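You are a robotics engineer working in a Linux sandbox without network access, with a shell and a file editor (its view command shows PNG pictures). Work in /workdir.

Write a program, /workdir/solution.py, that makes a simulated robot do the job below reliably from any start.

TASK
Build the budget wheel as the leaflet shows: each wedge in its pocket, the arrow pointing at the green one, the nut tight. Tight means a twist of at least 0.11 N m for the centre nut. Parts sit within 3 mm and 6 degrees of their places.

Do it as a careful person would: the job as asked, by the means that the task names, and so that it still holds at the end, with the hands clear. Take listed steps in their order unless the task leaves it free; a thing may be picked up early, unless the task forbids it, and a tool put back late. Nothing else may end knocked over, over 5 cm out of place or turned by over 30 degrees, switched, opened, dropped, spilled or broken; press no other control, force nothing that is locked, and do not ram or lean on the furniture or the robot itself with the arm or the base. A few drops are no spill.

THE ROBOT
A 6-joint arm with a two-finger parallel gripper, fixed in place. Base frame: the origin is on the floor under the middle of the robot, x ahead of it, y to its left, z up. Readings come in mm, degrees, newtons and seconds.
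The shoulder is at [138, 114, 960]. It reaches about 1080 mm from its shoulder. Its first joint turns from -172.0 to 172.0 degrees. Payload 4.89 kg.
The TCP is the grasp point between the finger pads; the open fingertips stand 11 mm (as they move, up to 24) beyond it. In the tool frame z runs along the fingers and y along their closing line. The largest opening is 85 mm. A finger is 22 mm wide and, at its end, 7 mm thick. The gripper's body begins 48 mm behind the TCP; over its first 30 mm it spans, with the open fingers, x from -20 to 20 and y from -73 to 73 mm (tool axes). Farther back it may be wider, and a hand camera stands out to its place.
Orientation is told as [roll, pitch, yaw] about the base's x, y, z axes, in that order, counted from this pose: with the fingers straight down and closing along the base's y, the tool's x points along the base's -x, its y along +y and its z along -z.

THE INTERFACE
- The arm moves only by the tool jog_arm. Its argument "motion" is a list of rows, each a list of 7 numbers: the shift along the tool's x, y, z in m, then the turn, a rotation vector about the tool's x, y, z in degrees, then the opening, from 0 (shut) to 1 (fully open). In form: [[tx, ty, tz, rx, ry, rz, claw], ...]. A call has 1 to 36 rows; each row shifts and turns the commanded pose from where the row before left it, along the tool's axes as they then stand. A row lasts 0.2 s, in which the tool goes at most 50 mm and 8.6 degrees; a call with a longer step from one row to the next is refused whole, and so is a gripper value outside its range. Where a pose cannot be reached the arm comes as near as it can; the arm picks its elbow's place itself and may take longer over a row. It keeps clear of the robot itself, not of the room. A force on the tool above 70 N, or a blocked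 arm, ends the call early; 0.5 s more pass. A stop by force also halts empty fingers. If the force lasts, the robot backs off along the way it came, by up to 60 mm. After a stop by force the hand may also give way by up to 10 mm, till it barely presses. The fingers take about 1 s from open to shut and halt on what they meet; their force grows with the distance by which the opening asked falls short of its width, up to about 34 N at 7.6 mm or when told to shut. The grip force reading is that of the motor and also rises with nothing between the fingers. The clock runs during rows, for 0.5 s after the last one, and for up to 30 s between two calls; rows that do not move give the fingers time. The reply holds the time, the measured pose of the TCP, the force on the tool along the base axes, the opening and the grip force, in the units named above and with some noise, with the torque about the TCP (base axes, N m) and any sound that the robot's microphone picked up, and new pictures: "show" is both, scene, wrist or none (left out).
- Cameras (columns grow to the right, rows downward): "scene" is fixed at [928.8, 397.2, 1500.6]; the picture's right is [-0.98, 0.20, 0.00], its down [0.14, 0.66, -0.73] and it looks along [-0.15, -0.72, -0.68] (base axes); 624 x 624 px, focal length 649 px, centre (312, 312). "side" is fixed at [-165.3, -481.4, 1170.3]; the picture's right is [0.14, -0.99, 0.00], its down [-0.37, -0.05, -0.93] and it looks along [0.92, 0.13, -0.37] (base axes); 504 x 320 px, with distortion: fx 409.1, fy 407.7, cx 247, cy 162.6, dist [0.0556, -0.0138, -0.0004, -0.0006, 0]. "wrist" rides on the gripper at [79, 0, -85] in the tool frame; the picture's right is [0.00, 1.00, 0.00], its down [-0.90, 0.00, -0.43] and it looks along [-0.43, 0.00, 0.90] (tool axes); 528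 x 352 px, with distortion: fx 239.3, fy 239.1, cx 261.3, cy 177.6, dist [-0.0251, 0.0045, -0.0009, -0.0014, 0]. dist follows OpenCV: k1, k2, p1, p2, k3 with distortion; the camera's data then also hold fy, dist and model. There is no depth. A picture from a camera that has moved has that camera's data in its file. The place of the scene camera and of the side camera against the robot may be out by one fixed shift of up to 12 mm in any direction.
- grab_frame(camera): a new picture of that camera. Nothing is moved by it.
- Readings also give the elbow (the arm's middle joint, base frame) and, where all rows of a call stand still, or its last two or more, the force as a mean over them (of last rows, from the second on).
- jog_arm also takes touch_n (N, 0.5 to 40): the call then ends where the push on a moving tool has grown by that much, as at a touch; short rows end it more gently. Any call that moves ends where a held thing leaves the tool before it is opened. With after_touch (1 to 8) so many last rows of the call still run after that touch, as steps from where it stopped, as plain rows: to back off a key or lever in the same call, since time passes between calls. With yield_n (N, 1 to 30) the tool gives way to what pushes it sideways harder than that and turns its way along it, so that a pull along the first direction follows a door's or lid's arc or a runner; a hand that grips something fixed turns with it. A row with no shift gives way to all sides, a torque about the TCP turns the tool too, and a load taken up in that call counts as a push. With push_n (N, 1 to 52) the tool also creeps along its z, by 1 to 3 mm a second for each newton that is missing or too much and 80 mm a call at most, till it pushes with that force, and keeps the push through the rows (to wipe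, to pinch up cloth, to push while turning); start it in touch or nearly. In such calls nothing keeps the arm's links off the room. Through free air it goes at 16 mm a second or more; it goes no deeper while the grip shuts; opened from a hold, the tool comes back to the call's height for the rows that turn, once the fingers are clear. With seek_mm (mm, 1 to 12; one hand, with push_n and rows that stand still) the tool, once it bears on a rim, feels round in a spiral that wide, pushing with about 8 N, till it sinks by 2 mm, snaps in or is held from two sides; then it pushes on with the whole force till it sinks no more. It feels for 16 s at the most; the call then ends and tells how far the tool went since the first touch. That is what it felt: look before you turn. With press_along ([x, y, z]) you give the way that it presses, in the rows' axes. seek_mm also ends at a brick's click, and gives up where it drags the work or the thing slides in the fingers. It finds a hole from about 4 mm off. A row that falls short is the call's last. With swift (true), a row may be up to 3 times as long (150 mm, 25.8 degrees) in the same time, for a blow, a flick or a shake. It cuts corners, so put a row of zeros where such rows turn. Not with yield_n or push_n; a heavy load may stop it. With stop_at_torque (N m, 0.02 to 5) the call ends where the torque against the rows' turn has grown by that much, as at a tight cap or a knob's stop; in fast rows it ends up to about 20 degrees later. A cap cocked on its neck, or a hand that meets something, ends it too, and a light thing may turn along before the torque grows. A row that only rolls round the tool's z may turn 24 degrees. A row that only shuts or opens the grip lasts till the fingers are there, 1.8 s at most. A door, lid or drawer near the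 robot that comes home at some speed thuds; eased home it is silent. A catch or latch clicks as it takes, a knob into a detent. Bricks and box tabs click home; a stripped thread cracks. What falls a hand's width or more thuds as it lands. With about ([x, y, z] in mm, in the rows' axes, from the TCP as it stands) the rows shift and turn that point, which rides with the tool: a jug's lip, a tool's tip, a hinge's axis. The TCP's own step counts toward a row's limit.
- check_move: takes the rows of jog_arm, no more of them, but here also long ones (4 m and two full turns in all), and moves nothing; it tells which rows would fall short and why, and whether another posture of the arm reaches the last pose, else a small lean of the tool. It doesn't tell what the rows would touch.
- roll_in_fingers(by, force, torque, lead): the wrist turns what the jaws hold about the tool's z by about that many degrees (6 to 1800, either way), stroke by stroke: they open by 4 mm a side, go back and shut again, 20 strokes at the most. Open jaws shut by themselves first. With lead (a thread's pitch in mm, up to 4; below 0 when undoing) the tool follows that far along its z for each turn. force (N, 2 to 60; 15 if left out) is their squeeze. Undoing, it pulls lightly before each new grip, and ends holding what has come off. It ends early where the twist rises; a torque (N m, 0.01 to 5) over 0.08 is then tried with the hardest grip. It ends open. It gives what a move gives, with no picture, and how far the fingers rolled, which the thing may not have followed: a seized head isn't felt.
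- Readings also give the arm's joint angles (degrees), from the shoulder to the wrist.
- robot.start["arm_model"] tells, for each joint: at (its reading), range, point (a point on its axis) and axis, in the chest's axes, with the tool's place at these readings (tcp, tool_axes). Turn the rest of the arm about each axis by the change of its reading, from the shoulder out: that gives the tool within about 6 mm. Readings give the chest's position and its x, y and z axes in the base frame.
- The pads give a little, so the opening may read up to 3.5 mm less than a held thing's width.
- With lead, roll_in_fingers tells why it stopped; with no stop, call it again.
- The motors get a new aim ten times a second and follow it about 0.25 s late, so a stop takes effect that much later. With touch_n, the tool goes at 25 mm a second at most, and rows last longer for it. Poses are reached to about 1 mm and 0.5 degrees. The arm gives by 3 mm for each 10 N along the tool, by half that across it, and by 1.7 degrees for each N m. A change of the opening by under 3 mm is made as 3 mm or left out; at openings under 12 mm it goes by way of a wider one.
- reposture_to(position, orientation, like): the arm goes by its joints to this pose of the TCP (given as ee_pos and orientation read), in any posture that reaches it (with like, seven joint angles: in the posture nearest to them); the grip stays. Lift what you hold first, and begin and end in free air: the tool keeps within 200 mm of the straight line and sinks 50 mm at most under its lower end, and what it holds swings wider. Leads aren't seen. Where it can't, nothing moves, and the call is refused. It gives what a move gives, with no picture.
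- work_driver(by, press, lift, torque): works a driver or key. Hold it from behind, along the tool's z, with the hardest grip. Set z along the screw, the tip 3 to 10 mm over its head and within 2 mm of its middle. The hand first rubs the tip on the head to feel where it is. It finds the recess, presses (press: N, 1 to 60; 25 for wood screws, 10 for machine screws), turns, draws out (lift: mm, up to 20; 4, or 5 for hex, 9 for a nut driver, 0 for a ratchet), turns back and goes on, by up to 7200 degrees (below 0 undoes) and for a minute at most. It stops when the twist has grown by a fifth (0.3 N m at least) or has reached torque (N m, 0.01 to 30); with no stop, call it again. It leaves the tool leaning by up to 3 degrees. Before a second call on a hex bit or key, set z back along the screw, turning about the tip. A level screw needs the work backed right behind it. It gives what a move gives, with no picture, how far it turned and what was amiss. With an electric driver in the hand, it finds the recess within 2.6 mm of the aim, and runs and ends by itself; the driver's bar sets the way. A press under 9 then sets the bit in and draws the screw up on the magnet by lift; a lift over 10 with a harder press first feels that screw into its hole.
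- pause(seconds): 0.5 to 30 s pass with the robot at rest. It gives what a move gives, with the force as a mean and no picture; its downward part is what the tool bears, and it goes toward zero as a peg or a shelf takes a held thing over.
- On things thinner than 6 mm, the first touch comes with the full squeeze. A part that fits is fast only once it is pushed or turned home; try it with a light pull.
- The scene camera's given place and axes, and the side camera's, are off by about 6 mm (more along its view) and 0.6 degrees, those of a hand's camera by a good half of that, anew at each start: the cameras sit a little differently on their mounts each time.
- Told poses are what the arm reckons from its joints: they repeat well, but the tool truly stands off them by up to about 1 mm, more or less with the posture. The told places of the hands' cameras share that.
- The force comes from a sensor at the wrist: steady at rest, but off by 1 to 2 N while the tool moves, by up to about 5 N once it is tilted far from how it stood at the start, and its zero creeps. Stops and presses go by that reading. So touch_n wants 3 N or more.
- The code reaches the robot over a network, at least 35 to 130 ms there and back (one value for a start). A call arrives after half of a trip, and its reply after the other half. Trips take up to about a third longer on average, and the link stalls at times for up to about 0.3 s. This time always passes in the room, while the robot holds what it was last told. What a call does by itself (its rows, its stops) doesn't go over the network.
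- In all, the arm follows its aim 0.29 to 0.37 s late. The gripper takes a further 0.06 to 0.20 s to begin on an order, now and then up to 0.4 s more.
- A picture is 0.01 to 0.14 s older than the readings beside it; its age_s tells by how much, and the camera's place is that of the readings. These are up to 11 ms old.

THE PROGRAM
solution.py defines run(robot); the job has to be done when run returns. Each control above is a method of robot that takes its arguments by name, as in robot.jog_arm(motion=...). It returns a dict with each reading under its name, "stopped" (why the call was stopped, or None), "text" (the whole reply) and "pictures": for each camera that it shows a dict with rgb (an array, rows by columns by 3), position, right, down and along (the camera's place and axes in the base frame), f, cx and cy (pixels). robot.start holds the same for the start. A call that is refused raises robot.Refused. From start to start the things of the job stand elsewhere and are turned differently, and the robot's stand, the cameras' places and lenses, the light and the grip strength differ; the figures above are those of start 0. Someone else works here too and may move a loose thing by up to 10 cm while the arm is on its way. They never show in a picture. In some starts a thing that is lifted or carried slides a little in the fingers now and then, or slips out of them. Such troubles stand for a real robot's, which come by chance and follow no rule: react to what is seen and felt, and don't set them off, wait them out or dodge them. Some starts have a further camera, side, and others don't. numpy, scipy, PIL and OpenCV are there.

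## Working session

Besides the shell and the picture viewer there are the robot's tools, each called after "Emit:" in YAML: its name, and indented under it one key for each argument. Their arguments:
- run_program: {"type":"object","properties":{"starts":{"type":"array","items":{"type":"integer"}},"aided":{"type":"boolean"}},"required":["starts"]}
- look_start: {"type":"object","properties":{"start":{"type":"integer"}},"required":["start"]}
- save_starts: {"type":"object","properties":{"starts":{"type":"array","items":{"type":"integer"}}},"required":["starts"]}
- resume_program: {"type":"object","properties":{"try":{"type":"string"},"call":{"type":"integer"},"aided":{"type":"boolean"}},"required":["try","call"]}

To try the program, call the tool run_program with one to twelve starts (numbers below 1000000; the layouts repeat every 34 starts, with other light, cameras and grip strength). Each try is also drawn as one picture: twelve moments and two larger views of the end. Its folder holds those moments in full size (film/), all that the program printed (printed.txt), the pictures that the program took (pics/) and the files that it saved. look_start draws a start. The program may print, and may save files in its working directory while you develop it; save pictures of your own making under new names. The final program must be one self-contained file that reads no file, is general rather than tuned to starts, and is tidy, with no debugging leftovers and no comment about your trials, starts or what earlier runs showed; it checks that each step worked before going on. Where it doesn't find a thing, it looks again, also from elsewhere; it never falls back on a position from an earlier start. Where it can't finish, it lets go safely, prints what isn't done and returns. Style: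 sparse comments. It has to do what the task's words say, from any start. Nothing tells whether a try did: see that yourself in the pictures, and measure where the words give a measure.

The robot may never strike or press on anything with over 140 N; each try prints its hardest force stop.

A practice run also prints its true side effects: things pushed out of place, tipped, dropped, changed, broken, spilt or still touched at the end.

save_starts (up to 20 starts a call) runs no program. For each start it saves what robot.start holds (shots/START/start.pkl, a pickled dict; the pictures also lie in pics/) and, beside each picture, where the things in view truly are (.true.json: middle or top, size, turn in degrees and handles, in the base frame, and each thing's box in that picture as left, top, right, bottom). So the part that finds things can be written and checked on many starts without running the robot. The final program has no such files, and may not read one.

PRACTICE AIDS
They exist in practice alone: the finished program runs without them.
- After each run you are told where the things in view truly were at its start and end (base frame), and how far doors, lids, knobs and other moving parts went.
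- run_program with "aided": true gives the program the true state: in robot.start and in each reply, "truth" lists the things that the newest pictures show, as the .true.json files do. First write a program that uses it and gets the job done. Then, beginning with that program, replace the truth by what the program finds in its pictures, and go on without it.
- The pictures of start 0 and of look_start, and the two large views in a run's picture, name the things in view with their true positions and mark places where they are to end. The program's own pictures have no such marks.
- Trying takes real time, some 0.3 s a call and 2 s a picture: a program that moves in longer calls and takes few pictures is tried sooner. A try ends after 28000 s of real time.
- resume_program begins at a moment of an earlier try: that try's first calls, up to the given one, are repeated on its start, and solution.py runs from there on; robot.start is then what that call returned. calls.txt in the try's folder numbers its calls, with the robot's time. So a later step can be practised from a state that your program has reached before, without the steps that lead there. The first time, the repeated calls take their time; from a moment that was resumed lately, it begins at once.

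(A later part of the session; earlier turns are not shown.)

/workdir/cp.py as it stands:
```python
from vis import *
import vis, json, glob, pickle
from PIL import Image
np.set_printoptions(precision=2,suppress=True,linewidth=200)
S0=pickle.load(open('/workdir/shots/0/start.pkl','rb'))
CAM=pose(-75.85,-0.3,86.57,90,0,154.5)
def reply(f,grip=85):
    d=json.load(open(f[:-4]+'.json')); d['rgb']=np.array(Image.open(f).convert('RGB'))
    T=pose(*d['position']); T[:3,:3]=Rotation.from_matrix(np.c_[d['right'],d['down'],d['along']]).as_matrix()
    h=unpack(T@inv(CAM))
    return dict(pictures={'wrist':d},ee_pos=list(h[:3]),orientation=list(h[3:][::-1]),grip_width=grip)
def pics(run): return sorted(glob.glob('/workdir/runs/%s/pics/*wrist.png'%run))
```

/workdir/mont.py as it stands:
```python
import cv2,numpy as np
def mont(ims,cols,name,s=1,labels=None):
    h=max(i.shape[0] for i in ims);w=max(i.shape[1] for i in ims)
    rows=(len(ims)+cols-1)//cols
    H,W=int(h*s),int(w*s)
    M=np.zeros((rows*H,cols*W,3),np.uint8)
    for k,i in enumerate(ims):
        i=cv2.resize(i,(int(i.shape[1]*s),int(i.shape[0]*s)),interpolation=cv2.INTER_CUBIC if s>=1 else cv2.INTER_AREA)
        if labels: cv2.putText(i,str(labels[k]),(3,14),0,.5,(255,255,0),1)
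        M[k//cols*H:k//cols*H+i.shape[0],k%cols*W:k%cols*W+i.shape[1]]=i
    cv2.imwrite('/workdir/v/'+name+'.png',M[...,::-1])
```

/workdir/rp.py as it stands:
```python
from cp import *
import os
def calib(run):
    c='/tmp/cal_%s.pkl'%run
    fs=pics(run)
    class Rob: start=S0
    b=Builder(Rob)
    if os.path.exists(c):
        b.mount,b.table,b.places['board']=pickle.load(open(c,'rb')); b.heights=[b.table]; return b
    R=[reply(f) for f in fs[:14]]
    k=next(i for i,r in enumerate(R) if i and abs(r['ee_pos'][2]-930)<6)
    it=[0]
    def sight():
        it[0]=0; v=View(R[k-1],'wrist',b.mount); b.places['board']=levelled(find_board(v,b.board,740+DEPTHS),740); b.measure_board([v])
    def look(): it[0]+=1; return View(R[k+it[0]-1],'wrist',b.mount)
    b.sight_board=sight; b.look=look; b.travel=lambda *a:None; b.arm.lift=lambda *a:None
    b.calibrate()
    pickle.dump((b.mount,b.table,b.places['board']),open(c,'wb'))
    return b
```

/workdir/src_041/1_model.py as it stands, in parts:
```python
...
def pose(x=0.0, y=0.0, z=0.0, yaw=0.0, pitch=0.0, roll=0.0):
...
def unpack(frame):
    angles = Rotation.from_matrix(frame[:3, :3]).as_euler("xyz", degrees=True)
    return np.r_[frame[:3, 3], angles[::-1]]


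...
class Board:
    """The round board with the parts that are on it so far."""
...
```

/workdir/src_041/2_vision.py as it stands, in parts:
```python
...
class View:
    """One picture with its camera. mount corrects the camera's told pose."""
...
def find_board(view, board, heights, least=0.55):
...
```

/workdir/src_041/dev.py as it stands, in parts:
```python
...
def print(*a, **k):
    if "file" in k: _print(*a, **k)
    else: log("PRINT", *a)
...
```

Emit:
run_program:
  starts: [577778,422875,158764,77097,34972,80431,175666,985208,215825,655073,748270,257277]

```text
start 577778: the program ran to its end; ended at 797 s after 337 calls; force stops 0; side effects: none; picture: runs/043_start577778/film.png
truly, at the start (base frame, mm): round budget board middle [636.0, -424.0, 772.0], turned -135.0 degrees; blue wedge middle [511.0, -751.0, 757.0], turned -129.0 degrees; orange wedge middle [858.0, -191.0, 757.0], turned -84.0 degrees; purple wedge middle [410.0, -434.0, 757.0], turned -153.0 degrees; green wedge middle [410.0, -636.0, 757.0], turned 70.0 degrees; red wedge middle [764.0, -104.0, 757.0], turned 119.0 degrees; teal wedge middle [576.0, -646.0, 757.0], turned 169.0 degrees; yellow wedge middle [737.0, -229.0, 757.0], turned -59.0 degrees; pink wedge middle [336.0, -588.0, 757.0], turned 41.0 degrees; hub disc middle [959.0, -86.0, 745.0], turned 72.0 degrees; pointer arrow middle [475.0, -546.0, 745.0], turned 153.0 degrees; centre nut middle [702.0, -645.0, 748.0], turned -116.0 degrees
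truly, at the end (base frame, mm): round budget board middle [636.0, -424.0, 772.0], turned -136.0 degrees; blue wedge middle [668.0, -378.0, 775.0], turned 55.0 degrees; orange wedge middle [597.0, -384.0, 775.0], turned 134.0 degrees; purple wedge middle [580.0, -425.0, 775.0], turned -178.0 degrees; green wedge middle [596.0, -464.0, 775.0], turned -136.0 degrees; red wedge middle [637.0, -480.0, 775.0], turned -89.0 degrees; teal wedge middle [670.0, -469.0, 775.0], turned -53.0 degrees; yellow wedge middle [687.0, -449.0, 775.0], turned -26.0 degrees; pink wedge middle [693.0, -428.0, 775.0], turned -5.0 degrees; hub disc middle [636.0, -424.0, 777.0], turned 34.0 degrees; pointer arrow middle [626.0, -434.0, 787.0], turned -135.0 degrees; centre nut middle [636.0, -424.0, 800.0], turned -127.0 degrees; wheel leaflet middle [1000.0, -314.0, 873.0], turned -135.0 degrees
truly, parts that move: third window handle turns from 0 (shut) to 90 (open) degrees: 0 at the start, 0 to 0 on the way, 0 at the end
The wheel is built and its nut is tight.

start 422875: the program ran to its end; ended at 822 s after 322 calls; force stops 0; side effects: none; picture: runs/043_start422875/film.png
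truly, at the start (base frame, mm): round budget board middle [515.0, -304.0, 772.0], turned 53.0 degrees; blue wedge middle [466.0, -717.0, 757.0], turned 72.0 degrees; orange wedge middle [706.0, -210.0, 757.0], turned -108.0 degrees; purple wedge middle [352.0, -371.0, 757.0], turned 135.0 degrees; green wedge middle [347.0, -582.0, 757.0], turned 125.0 degrees; red wedge middle [807.0, -97.0, 757.0], turned -165.0 degrees; teal wedge middle [650.0, -565.0, 757.0], turned 49.0 degrees; yellow wedge middle [611.0, -137.0, 757.0], turned 33.0 degrees; pink wedge middle [293.0, -486.0, 757.0], turned -3.0 degrees; hub disc middle [631.0, -436.0, 745.0], turned -35.0 degrees; pointer arrow middle [470.0, -502.0, 745.0], turned -118.0 degrees; centre nut middle [560.0, -587.0, 748.0], turned -57.0 degrees
truly, at the end (base frame, mm): round budget board middle [515.0, -304.0, 772.0], turned 53.0 degrees; blue wedge middle [490.0, -354.0, 775.0], turned -117.0 degrees; orange wedge middle [560.0, -339.0, 775.0], turned -37.0 degrees; purple wedge middle [570.0, -295.0, 775.0], turned 9.0 degrees; green wedge middle [550.0, -259.0, 775.0], turned 53.0 degrees; red wedge middle [506.0, -249.0, 775.0], turned 99.0 degrees; teal wedge middle [475.0, -265.0, 775.0], turned 135.0 degrees; yellow wedge middle [461.0, -287.0, 775.0], turned 163.0 degrees; pink wedge middle [458.0, -308.0, 775.0], turned -176.0 degrees; hub disc middle [516.0, -304.0, 777.0], turned -33.0 degrees; pointer arrow middle [523.0, -293.0, 787.0], turned 52.0 degrees; centre nut middle [515.0, -304.0, 800.0], turned -21.0 degrees; wheel leaflet middle [929.0, -243.0, 873.0], turned -135.0 degrees
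The wheel is built and its nut is tight.

start 158764: the program ran to its end; ended at 765 s after 310 calls; force stops 0; side effects: none; picture: runs/043_start158764/film.png
truly, at the start (base frame, mm): round budget board middle [637.0, -424.0, 772.0], turned -135.0 degrees; blue wedge middle [598.0, -678.0, 757.0], turned 140.0 degrees; orange wedge middle [769.0, -256.0, 757.0], turned -129.0 degrees; purple wedge middle [424.0, -459.0, 757.0], turned 156.0 degrees; green wedge middle [436.0, -661.0, 757.0], turned 121.0 degrees; red wedge middle [837.0, -86.0, 757.0], turned 24.0 degrees; teal wedge middle [538.0, -603.0, 757.0], turned -140.0 degrees; yellow wedge middle [670.0, -208.0, 757.0], turned 48.0 degrees; pink wedge middle [339.0, -536.0, 757.0], turned -158.0 degrees; hub disc middle [897.0, -184.0, 745.0], turned 95.0 degrees; pointer arrow middle [498.0, -523.0, 745.0], turned 55.0 degrees; centre nut middle [705.0, -583.0, 748.0], turned -163.0 degrees
truly, at the end (base frame, mm): round budget board middle [637.0, -423.0, 772.0], turned -135.0 degrees; blue wedge middle [669.0, -376.0, 775.0], turned 56.0 degrees; orange wedge middle [597.0, -384.0, 775.0], turned 135.0 degrees; purple wedge middle [580.0, -425.0, 775.0], turned -178.0 degrees; green wedge middle [596.0, -462.0, 775.0], turned -135.0 degrees; red wedge middle [638.0, -479.0, 775.0], turned -88.0 degrees; teal wedge middle [671.0, -468.0, 775.0], turned -52.0 degrees; yellow wedge middle [688.0, -447.0, 775.0], turned -25.0 degrees; pink wedge middle [693.0, -426.0, 775.0], turned -4.0 degrees; hub disc middle [637.0, -423.0, 777.0], turned 67.0 degrees; pointer arrow middle [627.0, -433.0, 787.0], turned -135.0 degrees; centre nut middle [637.0, -423.0, 800.0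], turned -129.0 degrees; wheel leaflet middle [1000.0, -313.0, 873.0], turned -135.0 degrees
truly, parts that move: third window handle turns from 0 (shut) to 90 (open) degrees: 0 at the start, 0 to 0 on the way, 0 at the end
orange: it slipped out of the fingers
The wheel is built and its nut is tight.

start 77097: the program ran to its end; ended at 772 s after 320 calls; force stops 0; side effects: none; picture: runs/043_start77097/film.png
truly, at the start (base frame, mm): round budget board middle [604.0, -319.0, 772.0], turned -139.0 degrees; blue wedge middle [518.0, -693.0, 757.0], turned -150.0 degrees; orange wedge middle [764.0, -168.0, 757.0], turned 61.0 degrees; purple wedge middle [430.0, -409.0, 757.0], turned -48.0 degrees; green wedge middle [375.0, -536.0, 757.0], turned -76.0 degrees; red wedge middle [847.0, -21.0, 757.0], turned 60.0 degrees; teal wedge middle [569.0, -535.0, 757.0], turned 112.0 degrees; yellow wedge middle [688.0, -81.0, 757.0], turned -106.0 degrees; pink wedge middle [273.0, -478.0, 757.0], turned -113.0 degrees; hub disc middle [958.0, -68.0, 745.0], turned -73.0 degrees; pointer arrow middle [506.0, -463.0, 745.0], turned -141.0 degrees; centre nut middle [665.0, -473.0, 748.0], turned -6.0 degrees
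truly, at the end (base frame, mm): round budget board middle [604.0, -319.0, 772.0], turned -139.0 degrees; blue wedge middle [639.0, -274.0, 775.0], turned 52.0 degrees; orange wedge middle [567.0, -276.0, 775.0], turned 131.0 degrees; purple wedge middle [549.0, -317.0, 775.0], turned 178.0 degrees; green wedge middle [561.0, -355.0, 775.0], turned -139.0 degrees; red wedge middle [602.0, -376.0, 775.0], turned -92.0 degrees; teal wedge middle [635.0, -365.0, 775.0], turned -56.0 degrees; yellow wedge middle [654.0, -347.0, 775.0], turned -29.0 degrees; pink wedge middle [661.0, -326.0, 775.0], turned -8.0 degrees; hub disc middle [605.0, -319.0, 777.0], turned -106.0 degrees; pointer arrow middle [594.0, -328.0, 787.0], turned -139.0 degrees; centre nut middle [604.0, -319.0, 800.0], turned -5.0 degrees; wheel leaflet middle [996.0, -246.0, 873.0], turned -135.0 degrees
truly, parts that move: third window handle turns from 0 (shut) to 90 (open) degrees: 0 at the start, 0 to 0 on the way, 0 at the end
The wheel is built and its nut is tight.

start 34972: the program ran to its end; ended at 759 s after 318 calls; force stops 0; side effects: none; picture: runs/043_start34972/film.png
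truly, at the start (base frame, mm): round budget board middle [579.0, -378.0, 772.0], turned -136.0 degrees; blue wedge middle [485.0, -724.0, 757.0], turned -134.0 degrees; orange wedge middle [777.0, -180.0, 757.0], turned -50.0 degrees; purple wedge middle [391.0, -435.0, 757.0], turned -180.0 degrees; green wedge middle [396.0, -610.0, 757.0], turned -139.0 degrees; red wedge middle [711.0, -82.0, 757.0], turned 11.0 degrees; teal wedge middle [530.0, -598.0, 757.0], turned 84.0 degrees; yellow wedge middle [717.0, -245.0, 757.0], turned -37.0 degrees; pink wedge middle [300.0, -520.0, 757.0], turned -79.0 degrees; hub disc middle [916.0, -31.0, 745.0], turned 51.0 degrees; pointer arrow middle [472.0, -542.0, 745.0], turned -145.0 degrees; centre nut middle [626.0, -618.0, 748.0], turned 81.0 degrees
truly, at the end (base frame, mm): round budget board middle [579.0, -378.0, 772.0], turned -136.0 degrees; blue wedge middle [612.0, -332.0, 775.0], turned 55.0 degrees; orange wedge middle [540.0, -337.0, 775.0], turned 134.0 degrees; purple wedge middle [522.0, -378.0, 775.0], turned -179.0 degrees; green wedge middle [538.0, -417.0, 775.0], turned -136.0 degrees; red wedge middle [580.0, -434.0, 775.0], turned -89.0 degrees; teal wedge middle [613.0, -422.0, 775.0], turned -53.0 degrees; yellow wedge middle [630.0, -403.0, 775.0], turned -26.0 degrees; pink wedge middle [636.0, -382.0, 775.0], turned -5.0 degrees; hub disc middle [579.0, -378.0, 777.0], turned 13.0 degrees; pointer arrow middle [569.0, -387.0, 787.0], turned -136.0 degrees; centre nut middle [579.0, -378.0, 800.0], turned 83.0 degrees; wheel leaflet middle [957.0, -278.0, 873.0], turned -137.0 degrees
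truly, parts that move: third window handle turns from 0 (shut) to 90 (open) degrees: 0 at the start, 0 to 0 on the way, 0 at the end
The wheel is built and its nut is tight.

start 80431: the program ran to its end; ended at 896 s after 359 calls; force stops 0; side effects: none; picture: runs/043_start80431/film.png
truly, at the start (base frame, mm): round budget board middle [718.0, -311.0, 772.0], turned -137.0 degrees; blue wedge middle [635.0, -680.0, 757.0], turned -157.0 degrees; orange wedge middle [861.0, -178.0, 757.0], turned -134.0 degrees; purple wedge middle [499.0, -338.0, 757.0], turned -13.0 degrees; green wedge middle [518.0, -565.0, 757.0], turned 95.0 degrees; red wedge middle [1007.0, 51.0, 757.0], turned 179.0 degrees; teal wedge middle [666.0, -523.0, 757.0], turned -104.0 degrees; yellow wedge middle [830.0, -49.0, 757.0], turned -12.0 degrees; pink wedge middle [415.0, -461.0, 757.0], turned -141.0 degrees; hub disc middle [931.0, -101.0, 745.0], turned 178.0 degrees; pointer arrow middle [562.0, -448.0, 745.0], turned -129.0 degrees; centre nut middle [776.0, -558.0, 748.0], turned -11.0 degrees
truly, at the end (base frame, mm): round budget board middle [768.0, -367.0, 772.0], turned -125.0 degrees; blue wedge middle [791.0, -315.0, 775.0], turned 66.0 degrees; orange wedge middle [721.0, -335.0, 775.0], turned 145.0 degrees; purple wedge middle [713.0, -379.0, 775.0], turned -168.0 degrees; green wedge middle [736.0, -413.0, 775.0], turned -125.0 degrees; red wedge middle [779.0, -423.0, 775.0], turned -78.0 degrees; teal wedge middle [809.0, -404.0, 775.0], turned -42.0 degrees; yellow wedge middle [822.0, -382.0, 775.0], turned -15.0 degrees; pink wedge middle [824.0, -361.0, 775.0], turned 7.0 degrees; hub disc middle [768.0, -368.0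, 777.0], turned 161.0 degrees; pointer arrow middle [760.0, -378.0, 787.0], turned -125.0 degrees; centre nut middle [768.0, -367.0, 800.0], turned -5.0 degrees; wheel leaflet middle [1091.0, -204.0, 873.0], turned -137.0 degrees; third window handle middle [1050.0, -475.0, 1277.0], turned to 0.0 degrees (shut 0.0, open 90.0)
truly, parts that move: third window handle turns from 0 (shut) to 90 (open) degrees: 0 at the start, 0 to 0 on the way, 0 at the end
The wheel is built and its nut is tight.

start 175666: the program ran to its end; ended at 908 s after 381 calls; force stops 0; side effects: none; picture: runs/043_start175666/film.png
truly, at the start (base frame, mm): round budget board middle [577.0, -315.0, 772.0], turned -138.0 degrees; blue wedge middle [489.0, -678.0, 757.0], turned -154.0 degrees; orange wedge middle [766.0, -133.0, 757.0], turned -140.0 degrees; purple wedge middle [369.0, -368.0, 757.0], turned -169.0 degrees; green wedge middle [336.0, -518.0, 757.0], turned -168.0 degrees; red wedge middle [872.0, 100.0, 757.0], turned -140.0 degrees; teal wedge middle [584.0, -576.0, 757.0], turned -64.0 degrees; yellow wedge middle [672.0, -61.0, 757.0], turned 54.0 degrees; pink wedge middle [213.0, -460.0, 757.0], turned 17.0 degrees; hub disc middle [814.0, -43.0, 745.0], turned 137.0 degrees; pointer arrow middle [459.0, -449.0, 745.0], turned -159.0 degrees; centre nut middle [705.0, -466.0, 748.0], turned 110.0 degrees
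truly, at the end (base frame, mm): round budget board middle [572.0, -319.0, 772.0], turned -138.0 degrees; blue wedge middle [606.0, -274.0, 775.0], turned 53.0 degrees; orange wedge middle [534.0, -277.0, 775.0], turned 132.0 degrees; purple wedge middle [516.0, -317.0, 775.0], turned 179.0 degrees; green wedge middle [530.0, -356.0, 775.0], turned -138.0 degrees; red wedge middle [571.0, -375.0, 775.0], turned -91.0 degrees; teal wedge middle [604.0, -365.0, 775.0], turned -55.0 degrees; yellow wedge middle [622.0, -345.0, 775.0], turned -28.0 degrees; pink wedge middle [628.0, -325.0, 775.0], turned -6.0 degrees; hub disc middle [572.0, -319.0, 777.0], turned 103.0 degrees; pointer arrow middle [561.0, -328.0, 787.0], turned -139.0 degrees; centre nut middle [572.0, -319.0, 800.0], turned 112.0 degrees; wheel leaflet middle [943.0, -201.0, 873.0], turned -135.0 degrees
nut: it slipped out of the fingers
The wheel is built and its nut is tight.

start 985208: the program ran to its end; ended at 750 s after 323 calls; force stops 0; side effects: none; picture: runs/043_start985208/film.png
truly, at the start (base frame, mm): round budget board middle [707.0, -283.0, 772.0], turned -135.0 degrees; blue wedge middle [671.0, -573.0, 757.0], turned -15.0 degrees; orange wedge middle [787.0, -115.0, 757.0], turned 55.0 degrees; purple wedge middle [501.0, -305.0, 757.0], turned -132.0 degrees; green wedge middle [473.0, -441.0, 757.0], turned -103.0 degrees; red wedge middle [857.0, 87.0, 757.0], turned -74.0 degrees; teal wedge middle [599.0, -466.0, 757.0], turned -141.0 degrees; yellow wedge middle [796.0, 9.0, 757.0], turned 117.0 degrees; pink wedge middle [356.0, -470.0, 757.0], turned 111.0 degrees; hub disc middle [941.0, -54.0, 745.0], turned -7.0 degrees; pointer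 arrow middle [559.0, -374.0, 745.0], turned -171.0 degrees; centre nut middle [825.0, -380.0, 748.0], turned 109.0 degrees
truly, at the end (base frame, mm): round budget board middle [707.0, -282.0, 772.0], turned -135.0 degrees; blue wedge middle [739.0, -235.0, 775.0], turned 56.0 degrees; orange wedge middle [667.0, -243.0, 775.0], turned 135.0 degrees; purple wedge middle [651.0, -284.0, 775.0], turned -178.0 degrees; green wedge middle [667.0, -322.0, 775.0], turned -135.0 degrees; red wedge middle [709.0, -339.0, 775.0], turned -88.0 degrees; teal wedge middle [741.0, -326.0, 775.0], turned -52.0 degrees; yellow wedge middle [758.0, -306.0, 775.0], turned -25.0 degrees; pink wedge middle [763.0, -285.0, 775.0], turned -4.0 degrees; hub disc middle [707.0, -282.0, 777.0], turned -32.0 degrees; pointer arrow middle [697.0, -292.0, 787.0], turned -134.0 degrees; centre nut middle [707.0, -282.0, 800.0], turned 76.0 degrees; wheel leaflet middle [1070.0, -172.0, 873.0], turned -135.0 degrees
truly, parts that move: third window handle turns from 0 (shut) to 90 (open) degrees: 0 at the start, 0 to 0 on the way, 0 at the end
The wheel is built and its nut is tight.

start 215825: the program ran to its end; ended at 908 s after 381 calls; force stops 0; side effects: none; picture: runs/043_start215825/film.png
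truly, at the start (base frame, mm): round budget board middle [715.0, -371.0, 772.0], turned -133.0 degrees; blue wedge middle [605.0, -702.0, 757.0], turned -146.0 degrees; orange wedge middle [835.0, -221.0, 757.0], turned 154.0 degrees; purple wedge middle [482.0, -392.0, 757.0], turned -143.0 degrees; green wedge middle [425.0, -535.0, 757.0], turned 48.0 degrees; red wedge middle [850.0, -52.0, 757.0], turned -132.0 degrees; teal wedge middle [654.0, -585.0, 757.0], turned 165.0 degrees; yellow wedge middle [751.0, -119.0, 757.0], turned -26.0 degrees; pink wedge middle [321.0, -494.0, 757.0], turned -125.0 degrees; hub disc middle [999.0, -66.0, 745.0], turned 175.0 degrees; pointer arrow middle [552.0, -485.0, 745.0], turned -163.0 degrees; centre nut middle [790.0, -501.0, 748.0], turned 53.0 degrees
truly, at the end (base frame, mm): round budget board middle [714.0, -370.0, 772.0], turned -133.0 degrees; blue wedge middle [745.0, -323.0, 775.0], turned 58.0 degrees; orange wedge middle [673.0, -332.0, 775.0], turned 137.0 degrees; purple wedge middle [657.0, -374.0, 775.0], turned -176.0 degrees; green wedge middle [675.0, -412.0, 775.0], turned -133.0 degrees; red wedge middle [717.0, -426.0, 775.0], turned -87.0 degrees; teal wedge middle [749.0, -414.0, 775.0], turned -51.0 degrees; yellow wedge middle [765.0, -393.0, 775.0], turned -23.0 degrees; pink wedge middle [770.0, -372.0, 775.0], turned -2.0 degrees; hub disc middle [714.0, -371.0, 777.0], turned 147.0 degrees; pointer arrow middle [704.0, -381.0, 787.0], turned -132.0 degrees; centre nut middle [714.0, -370.0, 800.0], turned 94.0 degrees; wheel leaflet middle [1070.0, -243.0, 873.0], turned -135.0 degrees
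truly, parts that move: third window handle turns from 0 (shut) to 90 (open) degrees: 0 at the start, 0 to 0 on the way, 0 at the end
blue: it slipped out of the fingers
hub: it slipped out of the fingers
hub: it slipped out of the fingers
The wheel is built and its nut is tight.

start 655073: the program ran to its end; ended at 792 s after 316 calls; force stops 0; side effects: none; picture: runs/043_start655073/film.png
truly, at the start (base frame, mm): round budget board middle [667.0, -257.0, 772.0], turned -137.0 degrees; blue wedge middle [562.0, -598.0, 757.0], turned 63.0 degrees; orange wedge middle [783.0, -98.0, 757.0], turned -106.0 degrees; purple wedge middle [429.0, -294.0, 757.0], turned 40.0 degrees; green wedge middle [463.0, -487.0, 757.0], turned -28.0 degrees; red wedge middle [875.0, 110.0, 757.0], turned -79.0 degrees; teal wedge middle [625.0, -467.0, 757.0], turned 149.0 degrees; yellow wedge middle [723.0, -19.0, 757.0], turned -142.0 degrees; pink wedge middle [335.0, -398.0, 757.0], turned 161.0 degrees; hub disc middle [916.0, -26.0, 745.0], turned 67.0 degrees; pointer arrow middle [524.0, -382.0, 745.0], turned -146.0 degrees; centre nut middle [802.0, -355.0, 748.0], turned -60.0 degrees
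truly, at the end (base frame, mm): round budget board middle [667.0, -256.0, 772.0], turned -139.0 degrees; blue wedge middle [702.0, -211.0, 775.0], turned 52.0 degrees; orange wedge middle [629.0, -213.0, 775.0], turned 132.0 degrees; purple wedge middle [610.0, -254.0, 775.0], turned 178.0 degrees; green wedge middle [625.0, -293.0, 775.0], turned -139.0 degrees; red wedge middle [665.0, -312.0, 775.0], turned -92.0 degrees; teal wedge middle [698.0, -302.0, 775.0], turned -56.0 degrees; yellow wedge middle [716.0, -283.0, 775.0], turned -29.0 degrees; pink wedge middle [722.0, -263.0, 775.0], turned -7.0 degrees; hub disc middle [667.0, -256.0, 777.0], turned 40.0 degrees; pointer arrow middle [656.0, -265.0, 787.0], turned -138.0 degrees; centre nut middle [667.0, -256.0, 800.0], turned -21.0 degrees; wheel leaflet middle [1035.0, -137.0, 873.0], turned -135.0 degrees
truly, parts that move: third window handle turns from 0 (shut) to 90 (open) degrees: 0 at the start, 0 to 0 on the way, 0 at the end
purple: it slipped out of the fingers
The wheel is built and its nut is tight.

start 748270: the program ran to its end; ended at 761 s after 307 calls; force stops 0; side effects: none; picture: runs/043_start748270/film.png
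truly, at the start (base frame, mm): round budget board middle [676.0, -305.0, 772.0], turned -35.0 degrees; blue wedge middle [609.0, -673.0, 757.0], turned -41.0 degrees; orange wedge middle [860.0, -222.0, 757.0], turned 45.0 degrees; purple wedge middle [479.0, -391.0, 757.0], turned -148.0 degrees; green wedge middle [476.0, -588.0, 757.0], turned -160.0 degrees; red wedge middle [872.0, -13.0, 757.0], turned 120.0 degrees; teal wedge middle [705.0, -547.0, 757.0], turned -112.0 degrees; yellow wedge middle [772.0, -115.0, 757.0], turned 63.0 degrees; pink wedge middle [423.0, -504.0, 757.0], turned -122.0 degrees; hub disc middle [954.0, -125.0, 745.0], turned 118.0 degrees; pointer arrow middle [537.0, -475.0, 745.0], turned 22.0 degrees; centre nut middle [833.0, -414.0, 748.0], turned 74.0 degrees
truly, at the end (base frame, mm): round budget board middle [676.0, -305.0, 772.0], turned -35.0 degrees; blue wedge middle [624.0, -282.0, 775.0], turned 156.0 degrees; orange wedge middle [643.0, -351.0, 775.0], turned -125.0 degrees; purple wedge middle [687.0, -361.0, 775.0], turned -79.0 degrees; green wedge middle [722.0, -338.0, 775.0], turned -35.0 degrees; red wedge middle [731.0, -294.0, 775.0], turned 11.0 degrees; teal wedge middle [714.0, -264.0, 775.0], turned 48.0 degrees; yellow wedge middle [691.0, -251.0, 775.0], turned 75.0 degrees; pink wedge middle [670.0, -249.0, 775.0], turned 96.0 degrees; hub disc middle [676.0, -305.0, 777.0], turned 100.0 degrees; pointer arrow middle [687.0, -313.0, 787.0], turned -35.0 degrees; centre nut middle [676.0, -305.0, 800.0], turned -57.0 degrees; wheel leaflet middle [1070.0, -243.0, 873.0], turned -135.0 degrees
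truly, parts that move: third window handle turns from 0 (shut) to 90 (open) degrees: 0 at the start, 0 to 0 on the way, 0 at the end
The wheel is built and its nut is tight.

start 257277: the program ran to its end; ended at 822 s after 330 calls; force stops 0; side effects: none; picture: runs/043_start257277/film.png
truly, at the start (base frame, mm): round budget board middle [671.0, -358.0, 772.0], turned -41.0 degrees; blue wedge middle [568.0, -717.0, 757.0], turned -11.0 degrees; orange wedge middle [888.0, -152.0, 757.0], turned 153.0 degrees; purple wedge middle [422.0, -484.0, 757.0], turned 142.0 degrees; green wedge middle [456.0, -603.0, 757.0], turned 60.0 degrees; red wedge middle [856.0, -12.0, 757.0], turned 1.0 degrees; teal wedge middle [737.0, -593.0, 757.0], turned 37.0 degrees; yellow wedge middle [710.0, -121.0, 757.0], turned -83.0 degrees; pink wedge middle [353.0, -527.0, 757.0], turned 158.0 degrees; hub disc middle [1026.0, -55.0, 745.0], turned -172.0 degrees; pointer arrow middle [603.0, -521.0, 745.0], turned -173.0 degrees; centre nut middle [824.0, -506.0, 748.0], turned -45.0 degrees
truly, at the end (base frame, mm): round budget board middle [671.0, -357.0, 772.0], turned -41.0 degrees; blue wedge middle [622.0, -329.0, 775.0], turned 150.0 degrees; orange wedge middle [634.0, -400.0, 775.0], turned -131.0 degrees; purple wedge middle [676.0, -413.0, 775.0], turned -84.0 degrees; green wedge middle [714.0, -394.0, 775.0], turned -41.0 degrees; red wedge middle [727.0, -351.0, 775.0], turned 6.0 degrees; teal wedge middle [713.0, -320.0, 775.0], turned 42.0 degrees; yellow wedge middle [691.0, -305.0, 775.0], turned 69.0 degrees; pink wedge middle [671.0, -301.0, 775.0], turned 90.0 degrees; hub disc middle [671.0, -357.0, 777.0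], turned 155.0 degrees; pointer arrow middle [681.0, -366.0, 787.0], turned -41.0 degrees; centre nut middle [671.0, -357.0, 800.0], turned -59.0 degrees; wheel leaflet middle [1057.0, -262.0, 873.0], turned -134.0 degrees
truly, parts that move: third window handle turns from 0 (shut) to 90 (open) degrees: 0 at the start, 0 to 0 on the way, 0 at the end
The wheel is built and its nut is tight.
```

```bash
cd /workdir && ./py - <<'EOF'
from rp import *
from mont import mont
ims=[];lab=[]
for d in sorted(glob.glob('runs/043_*')):
    r=d.split('/')[-1]; f=pics(r)[-2]
    ims.append(cv2.imread(f)[60:300,140:390,::-1].copy()); lab.append(r[9:])
mont(ims,6,'a',1.1,lab)
for run,sl in (('043_start80431',slice(0,26)),('043_start175666',slice(0,None,3))):
    B=Board(); out=[]
    for f in pics(run)[sl]:
        r=reply(f); v=View(r,'wrist',pose()); g=find_board(v,B,[740],0.7)
        if g is not None: out.append('%s z%d %s'%(f.split('/')[-1][:3],r['ee_pos'][2],unpack(g)[[0,1,3]].round().astype(int)))
    print(run,'; '.join(out))
fs=pics('043_start175666')[-20:]
mont([cv2.imread(f)[...,::-1].copy() for f in fs],5,'b',0.7,[f.split('/')[-1][:3] for f in fs])
EOF
cat runs/04[123]_*/printed.txt | sort | uniq -c; grep -l slipped runs/04[123]_*/printed.txt | wc -l
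```

```text
043_start80431 005 z1050 [ 715 -316 -136]; 007 z929 [ 717 -318 -136]; 024 z1048 [ 766 -373 -124]; 027 z929 [ 768 -374 -124]; 042 z1059 [ 767 -374 -124]; 044 z1058 [ 769 -365 -124]; 047 z1059 [ 766 -367 -125]; 049 z1058 [ 766 -378 -124]
043_start175666 000 z1041 [ 582 -319 -138]; 009 z860 [ 575 -320 -138]; 017 z834 [ 579 -318 -138]; 024 z1059 [ 582 -319 -138]; 032 z1060 [ 580 -319 -139]; 067 z817 [ 573 -318 -138]; 083 z857 [ 577 -323 -141]; 109 z856 [ 583 -319 -137]; 316 z839 [ 569 -320 -138]; 375 z795 [ 581 -326 -135]; 388 z879 [ 572 -326 -137]; 395 z795 [ 582 -326 -135]
     36 The wheel is built and its nut is tight.
      1 arrow: the grip missed
      1 blue: it slipped out of the fingers
      1 green: it slipped out of the fingers
      1 hub: it is not where it was gripped
      3 hub: it slipped out of the fingers
      2 nut: it slipped out of the fingers
      1 orange: it does not lie in its place
      2 orange: it slipped out of the fingers
      2 purple: it slipped out of the fingers
      4 red: it slipped out of the fingers
      1 teal: it slipped out of the fingers
      2 yellow: it would not go in
12
```

View /workdir/v/a.png

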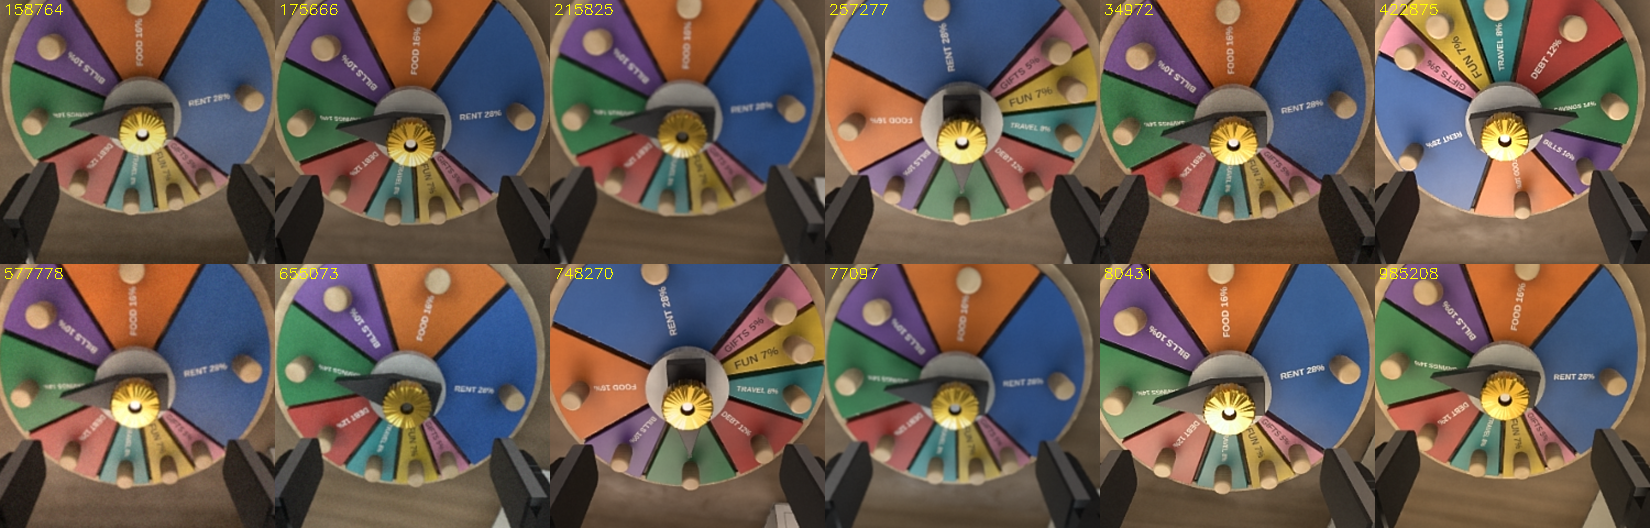

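View /workdir/v/b.png

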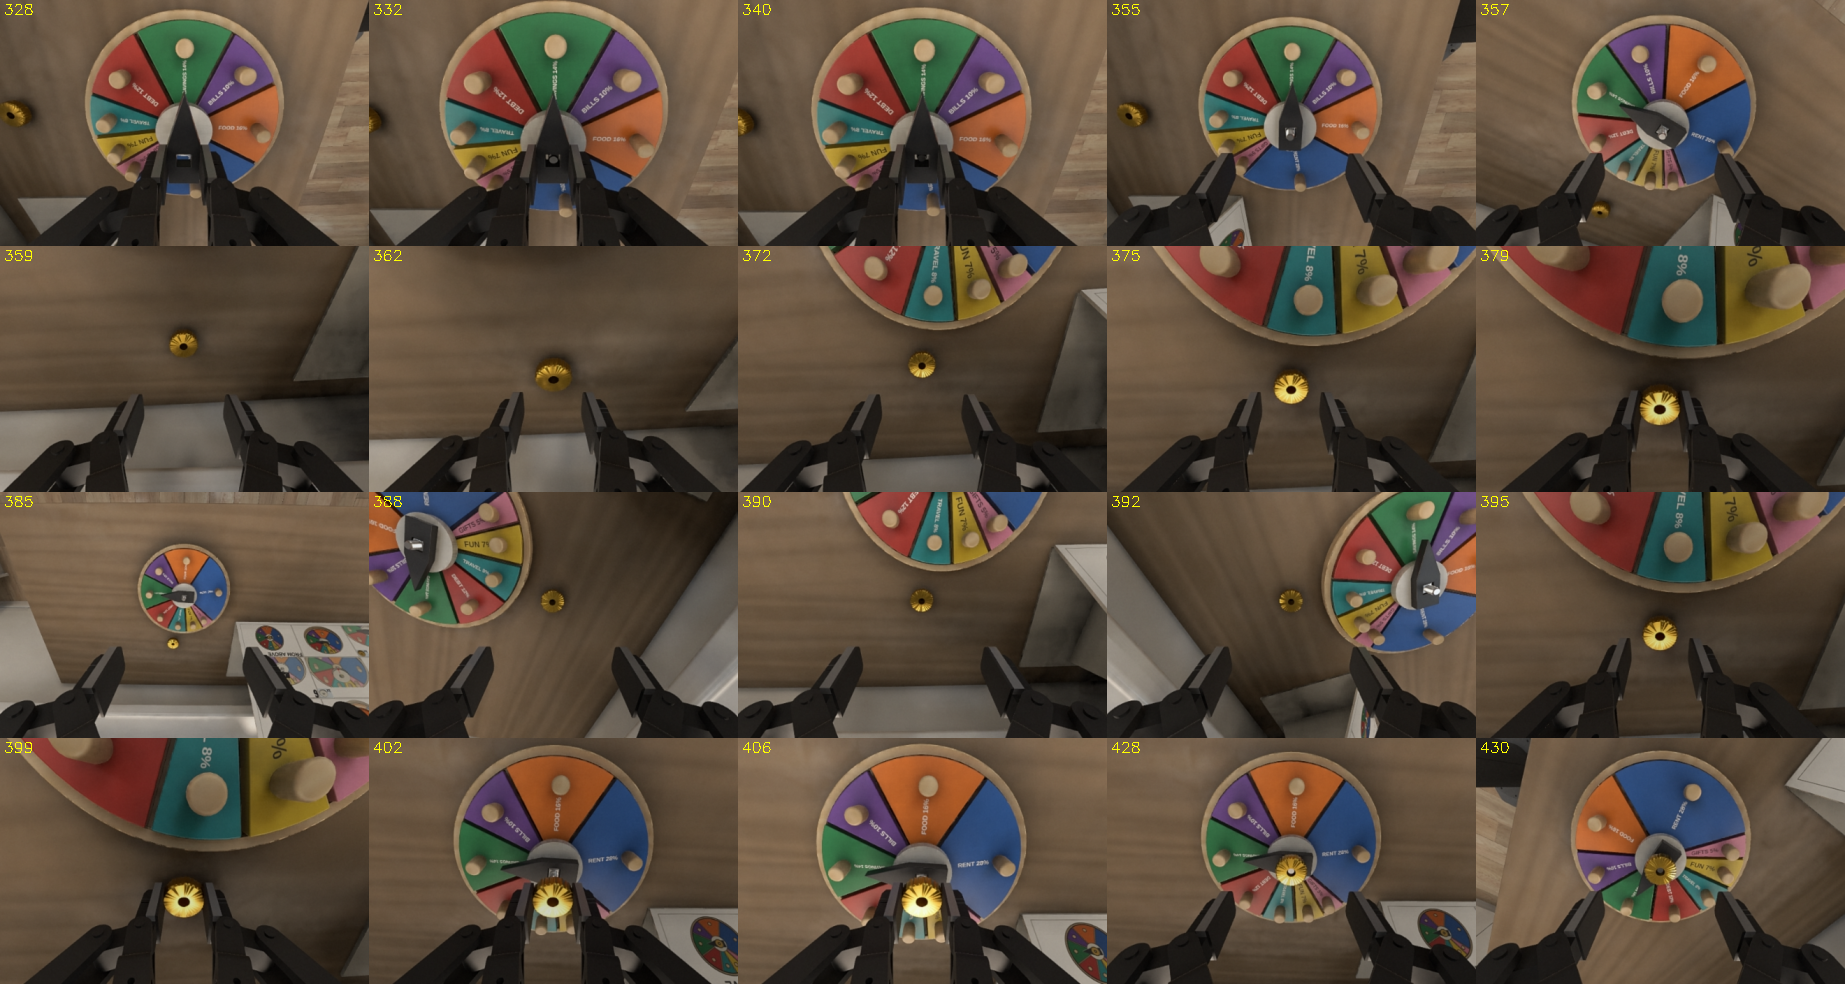

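```bash
cd /workdir && cmp solution.py good_041.py && echo identical && python3 -m py_compile solution.py && echo compiles && wc -l solution.py && grep -nE "open\(|imwrite|imread|pickle|truth|np\.load|np\.save" solution.py; echo done
```

```text
identical
compiles
1416 solution.py
done
```

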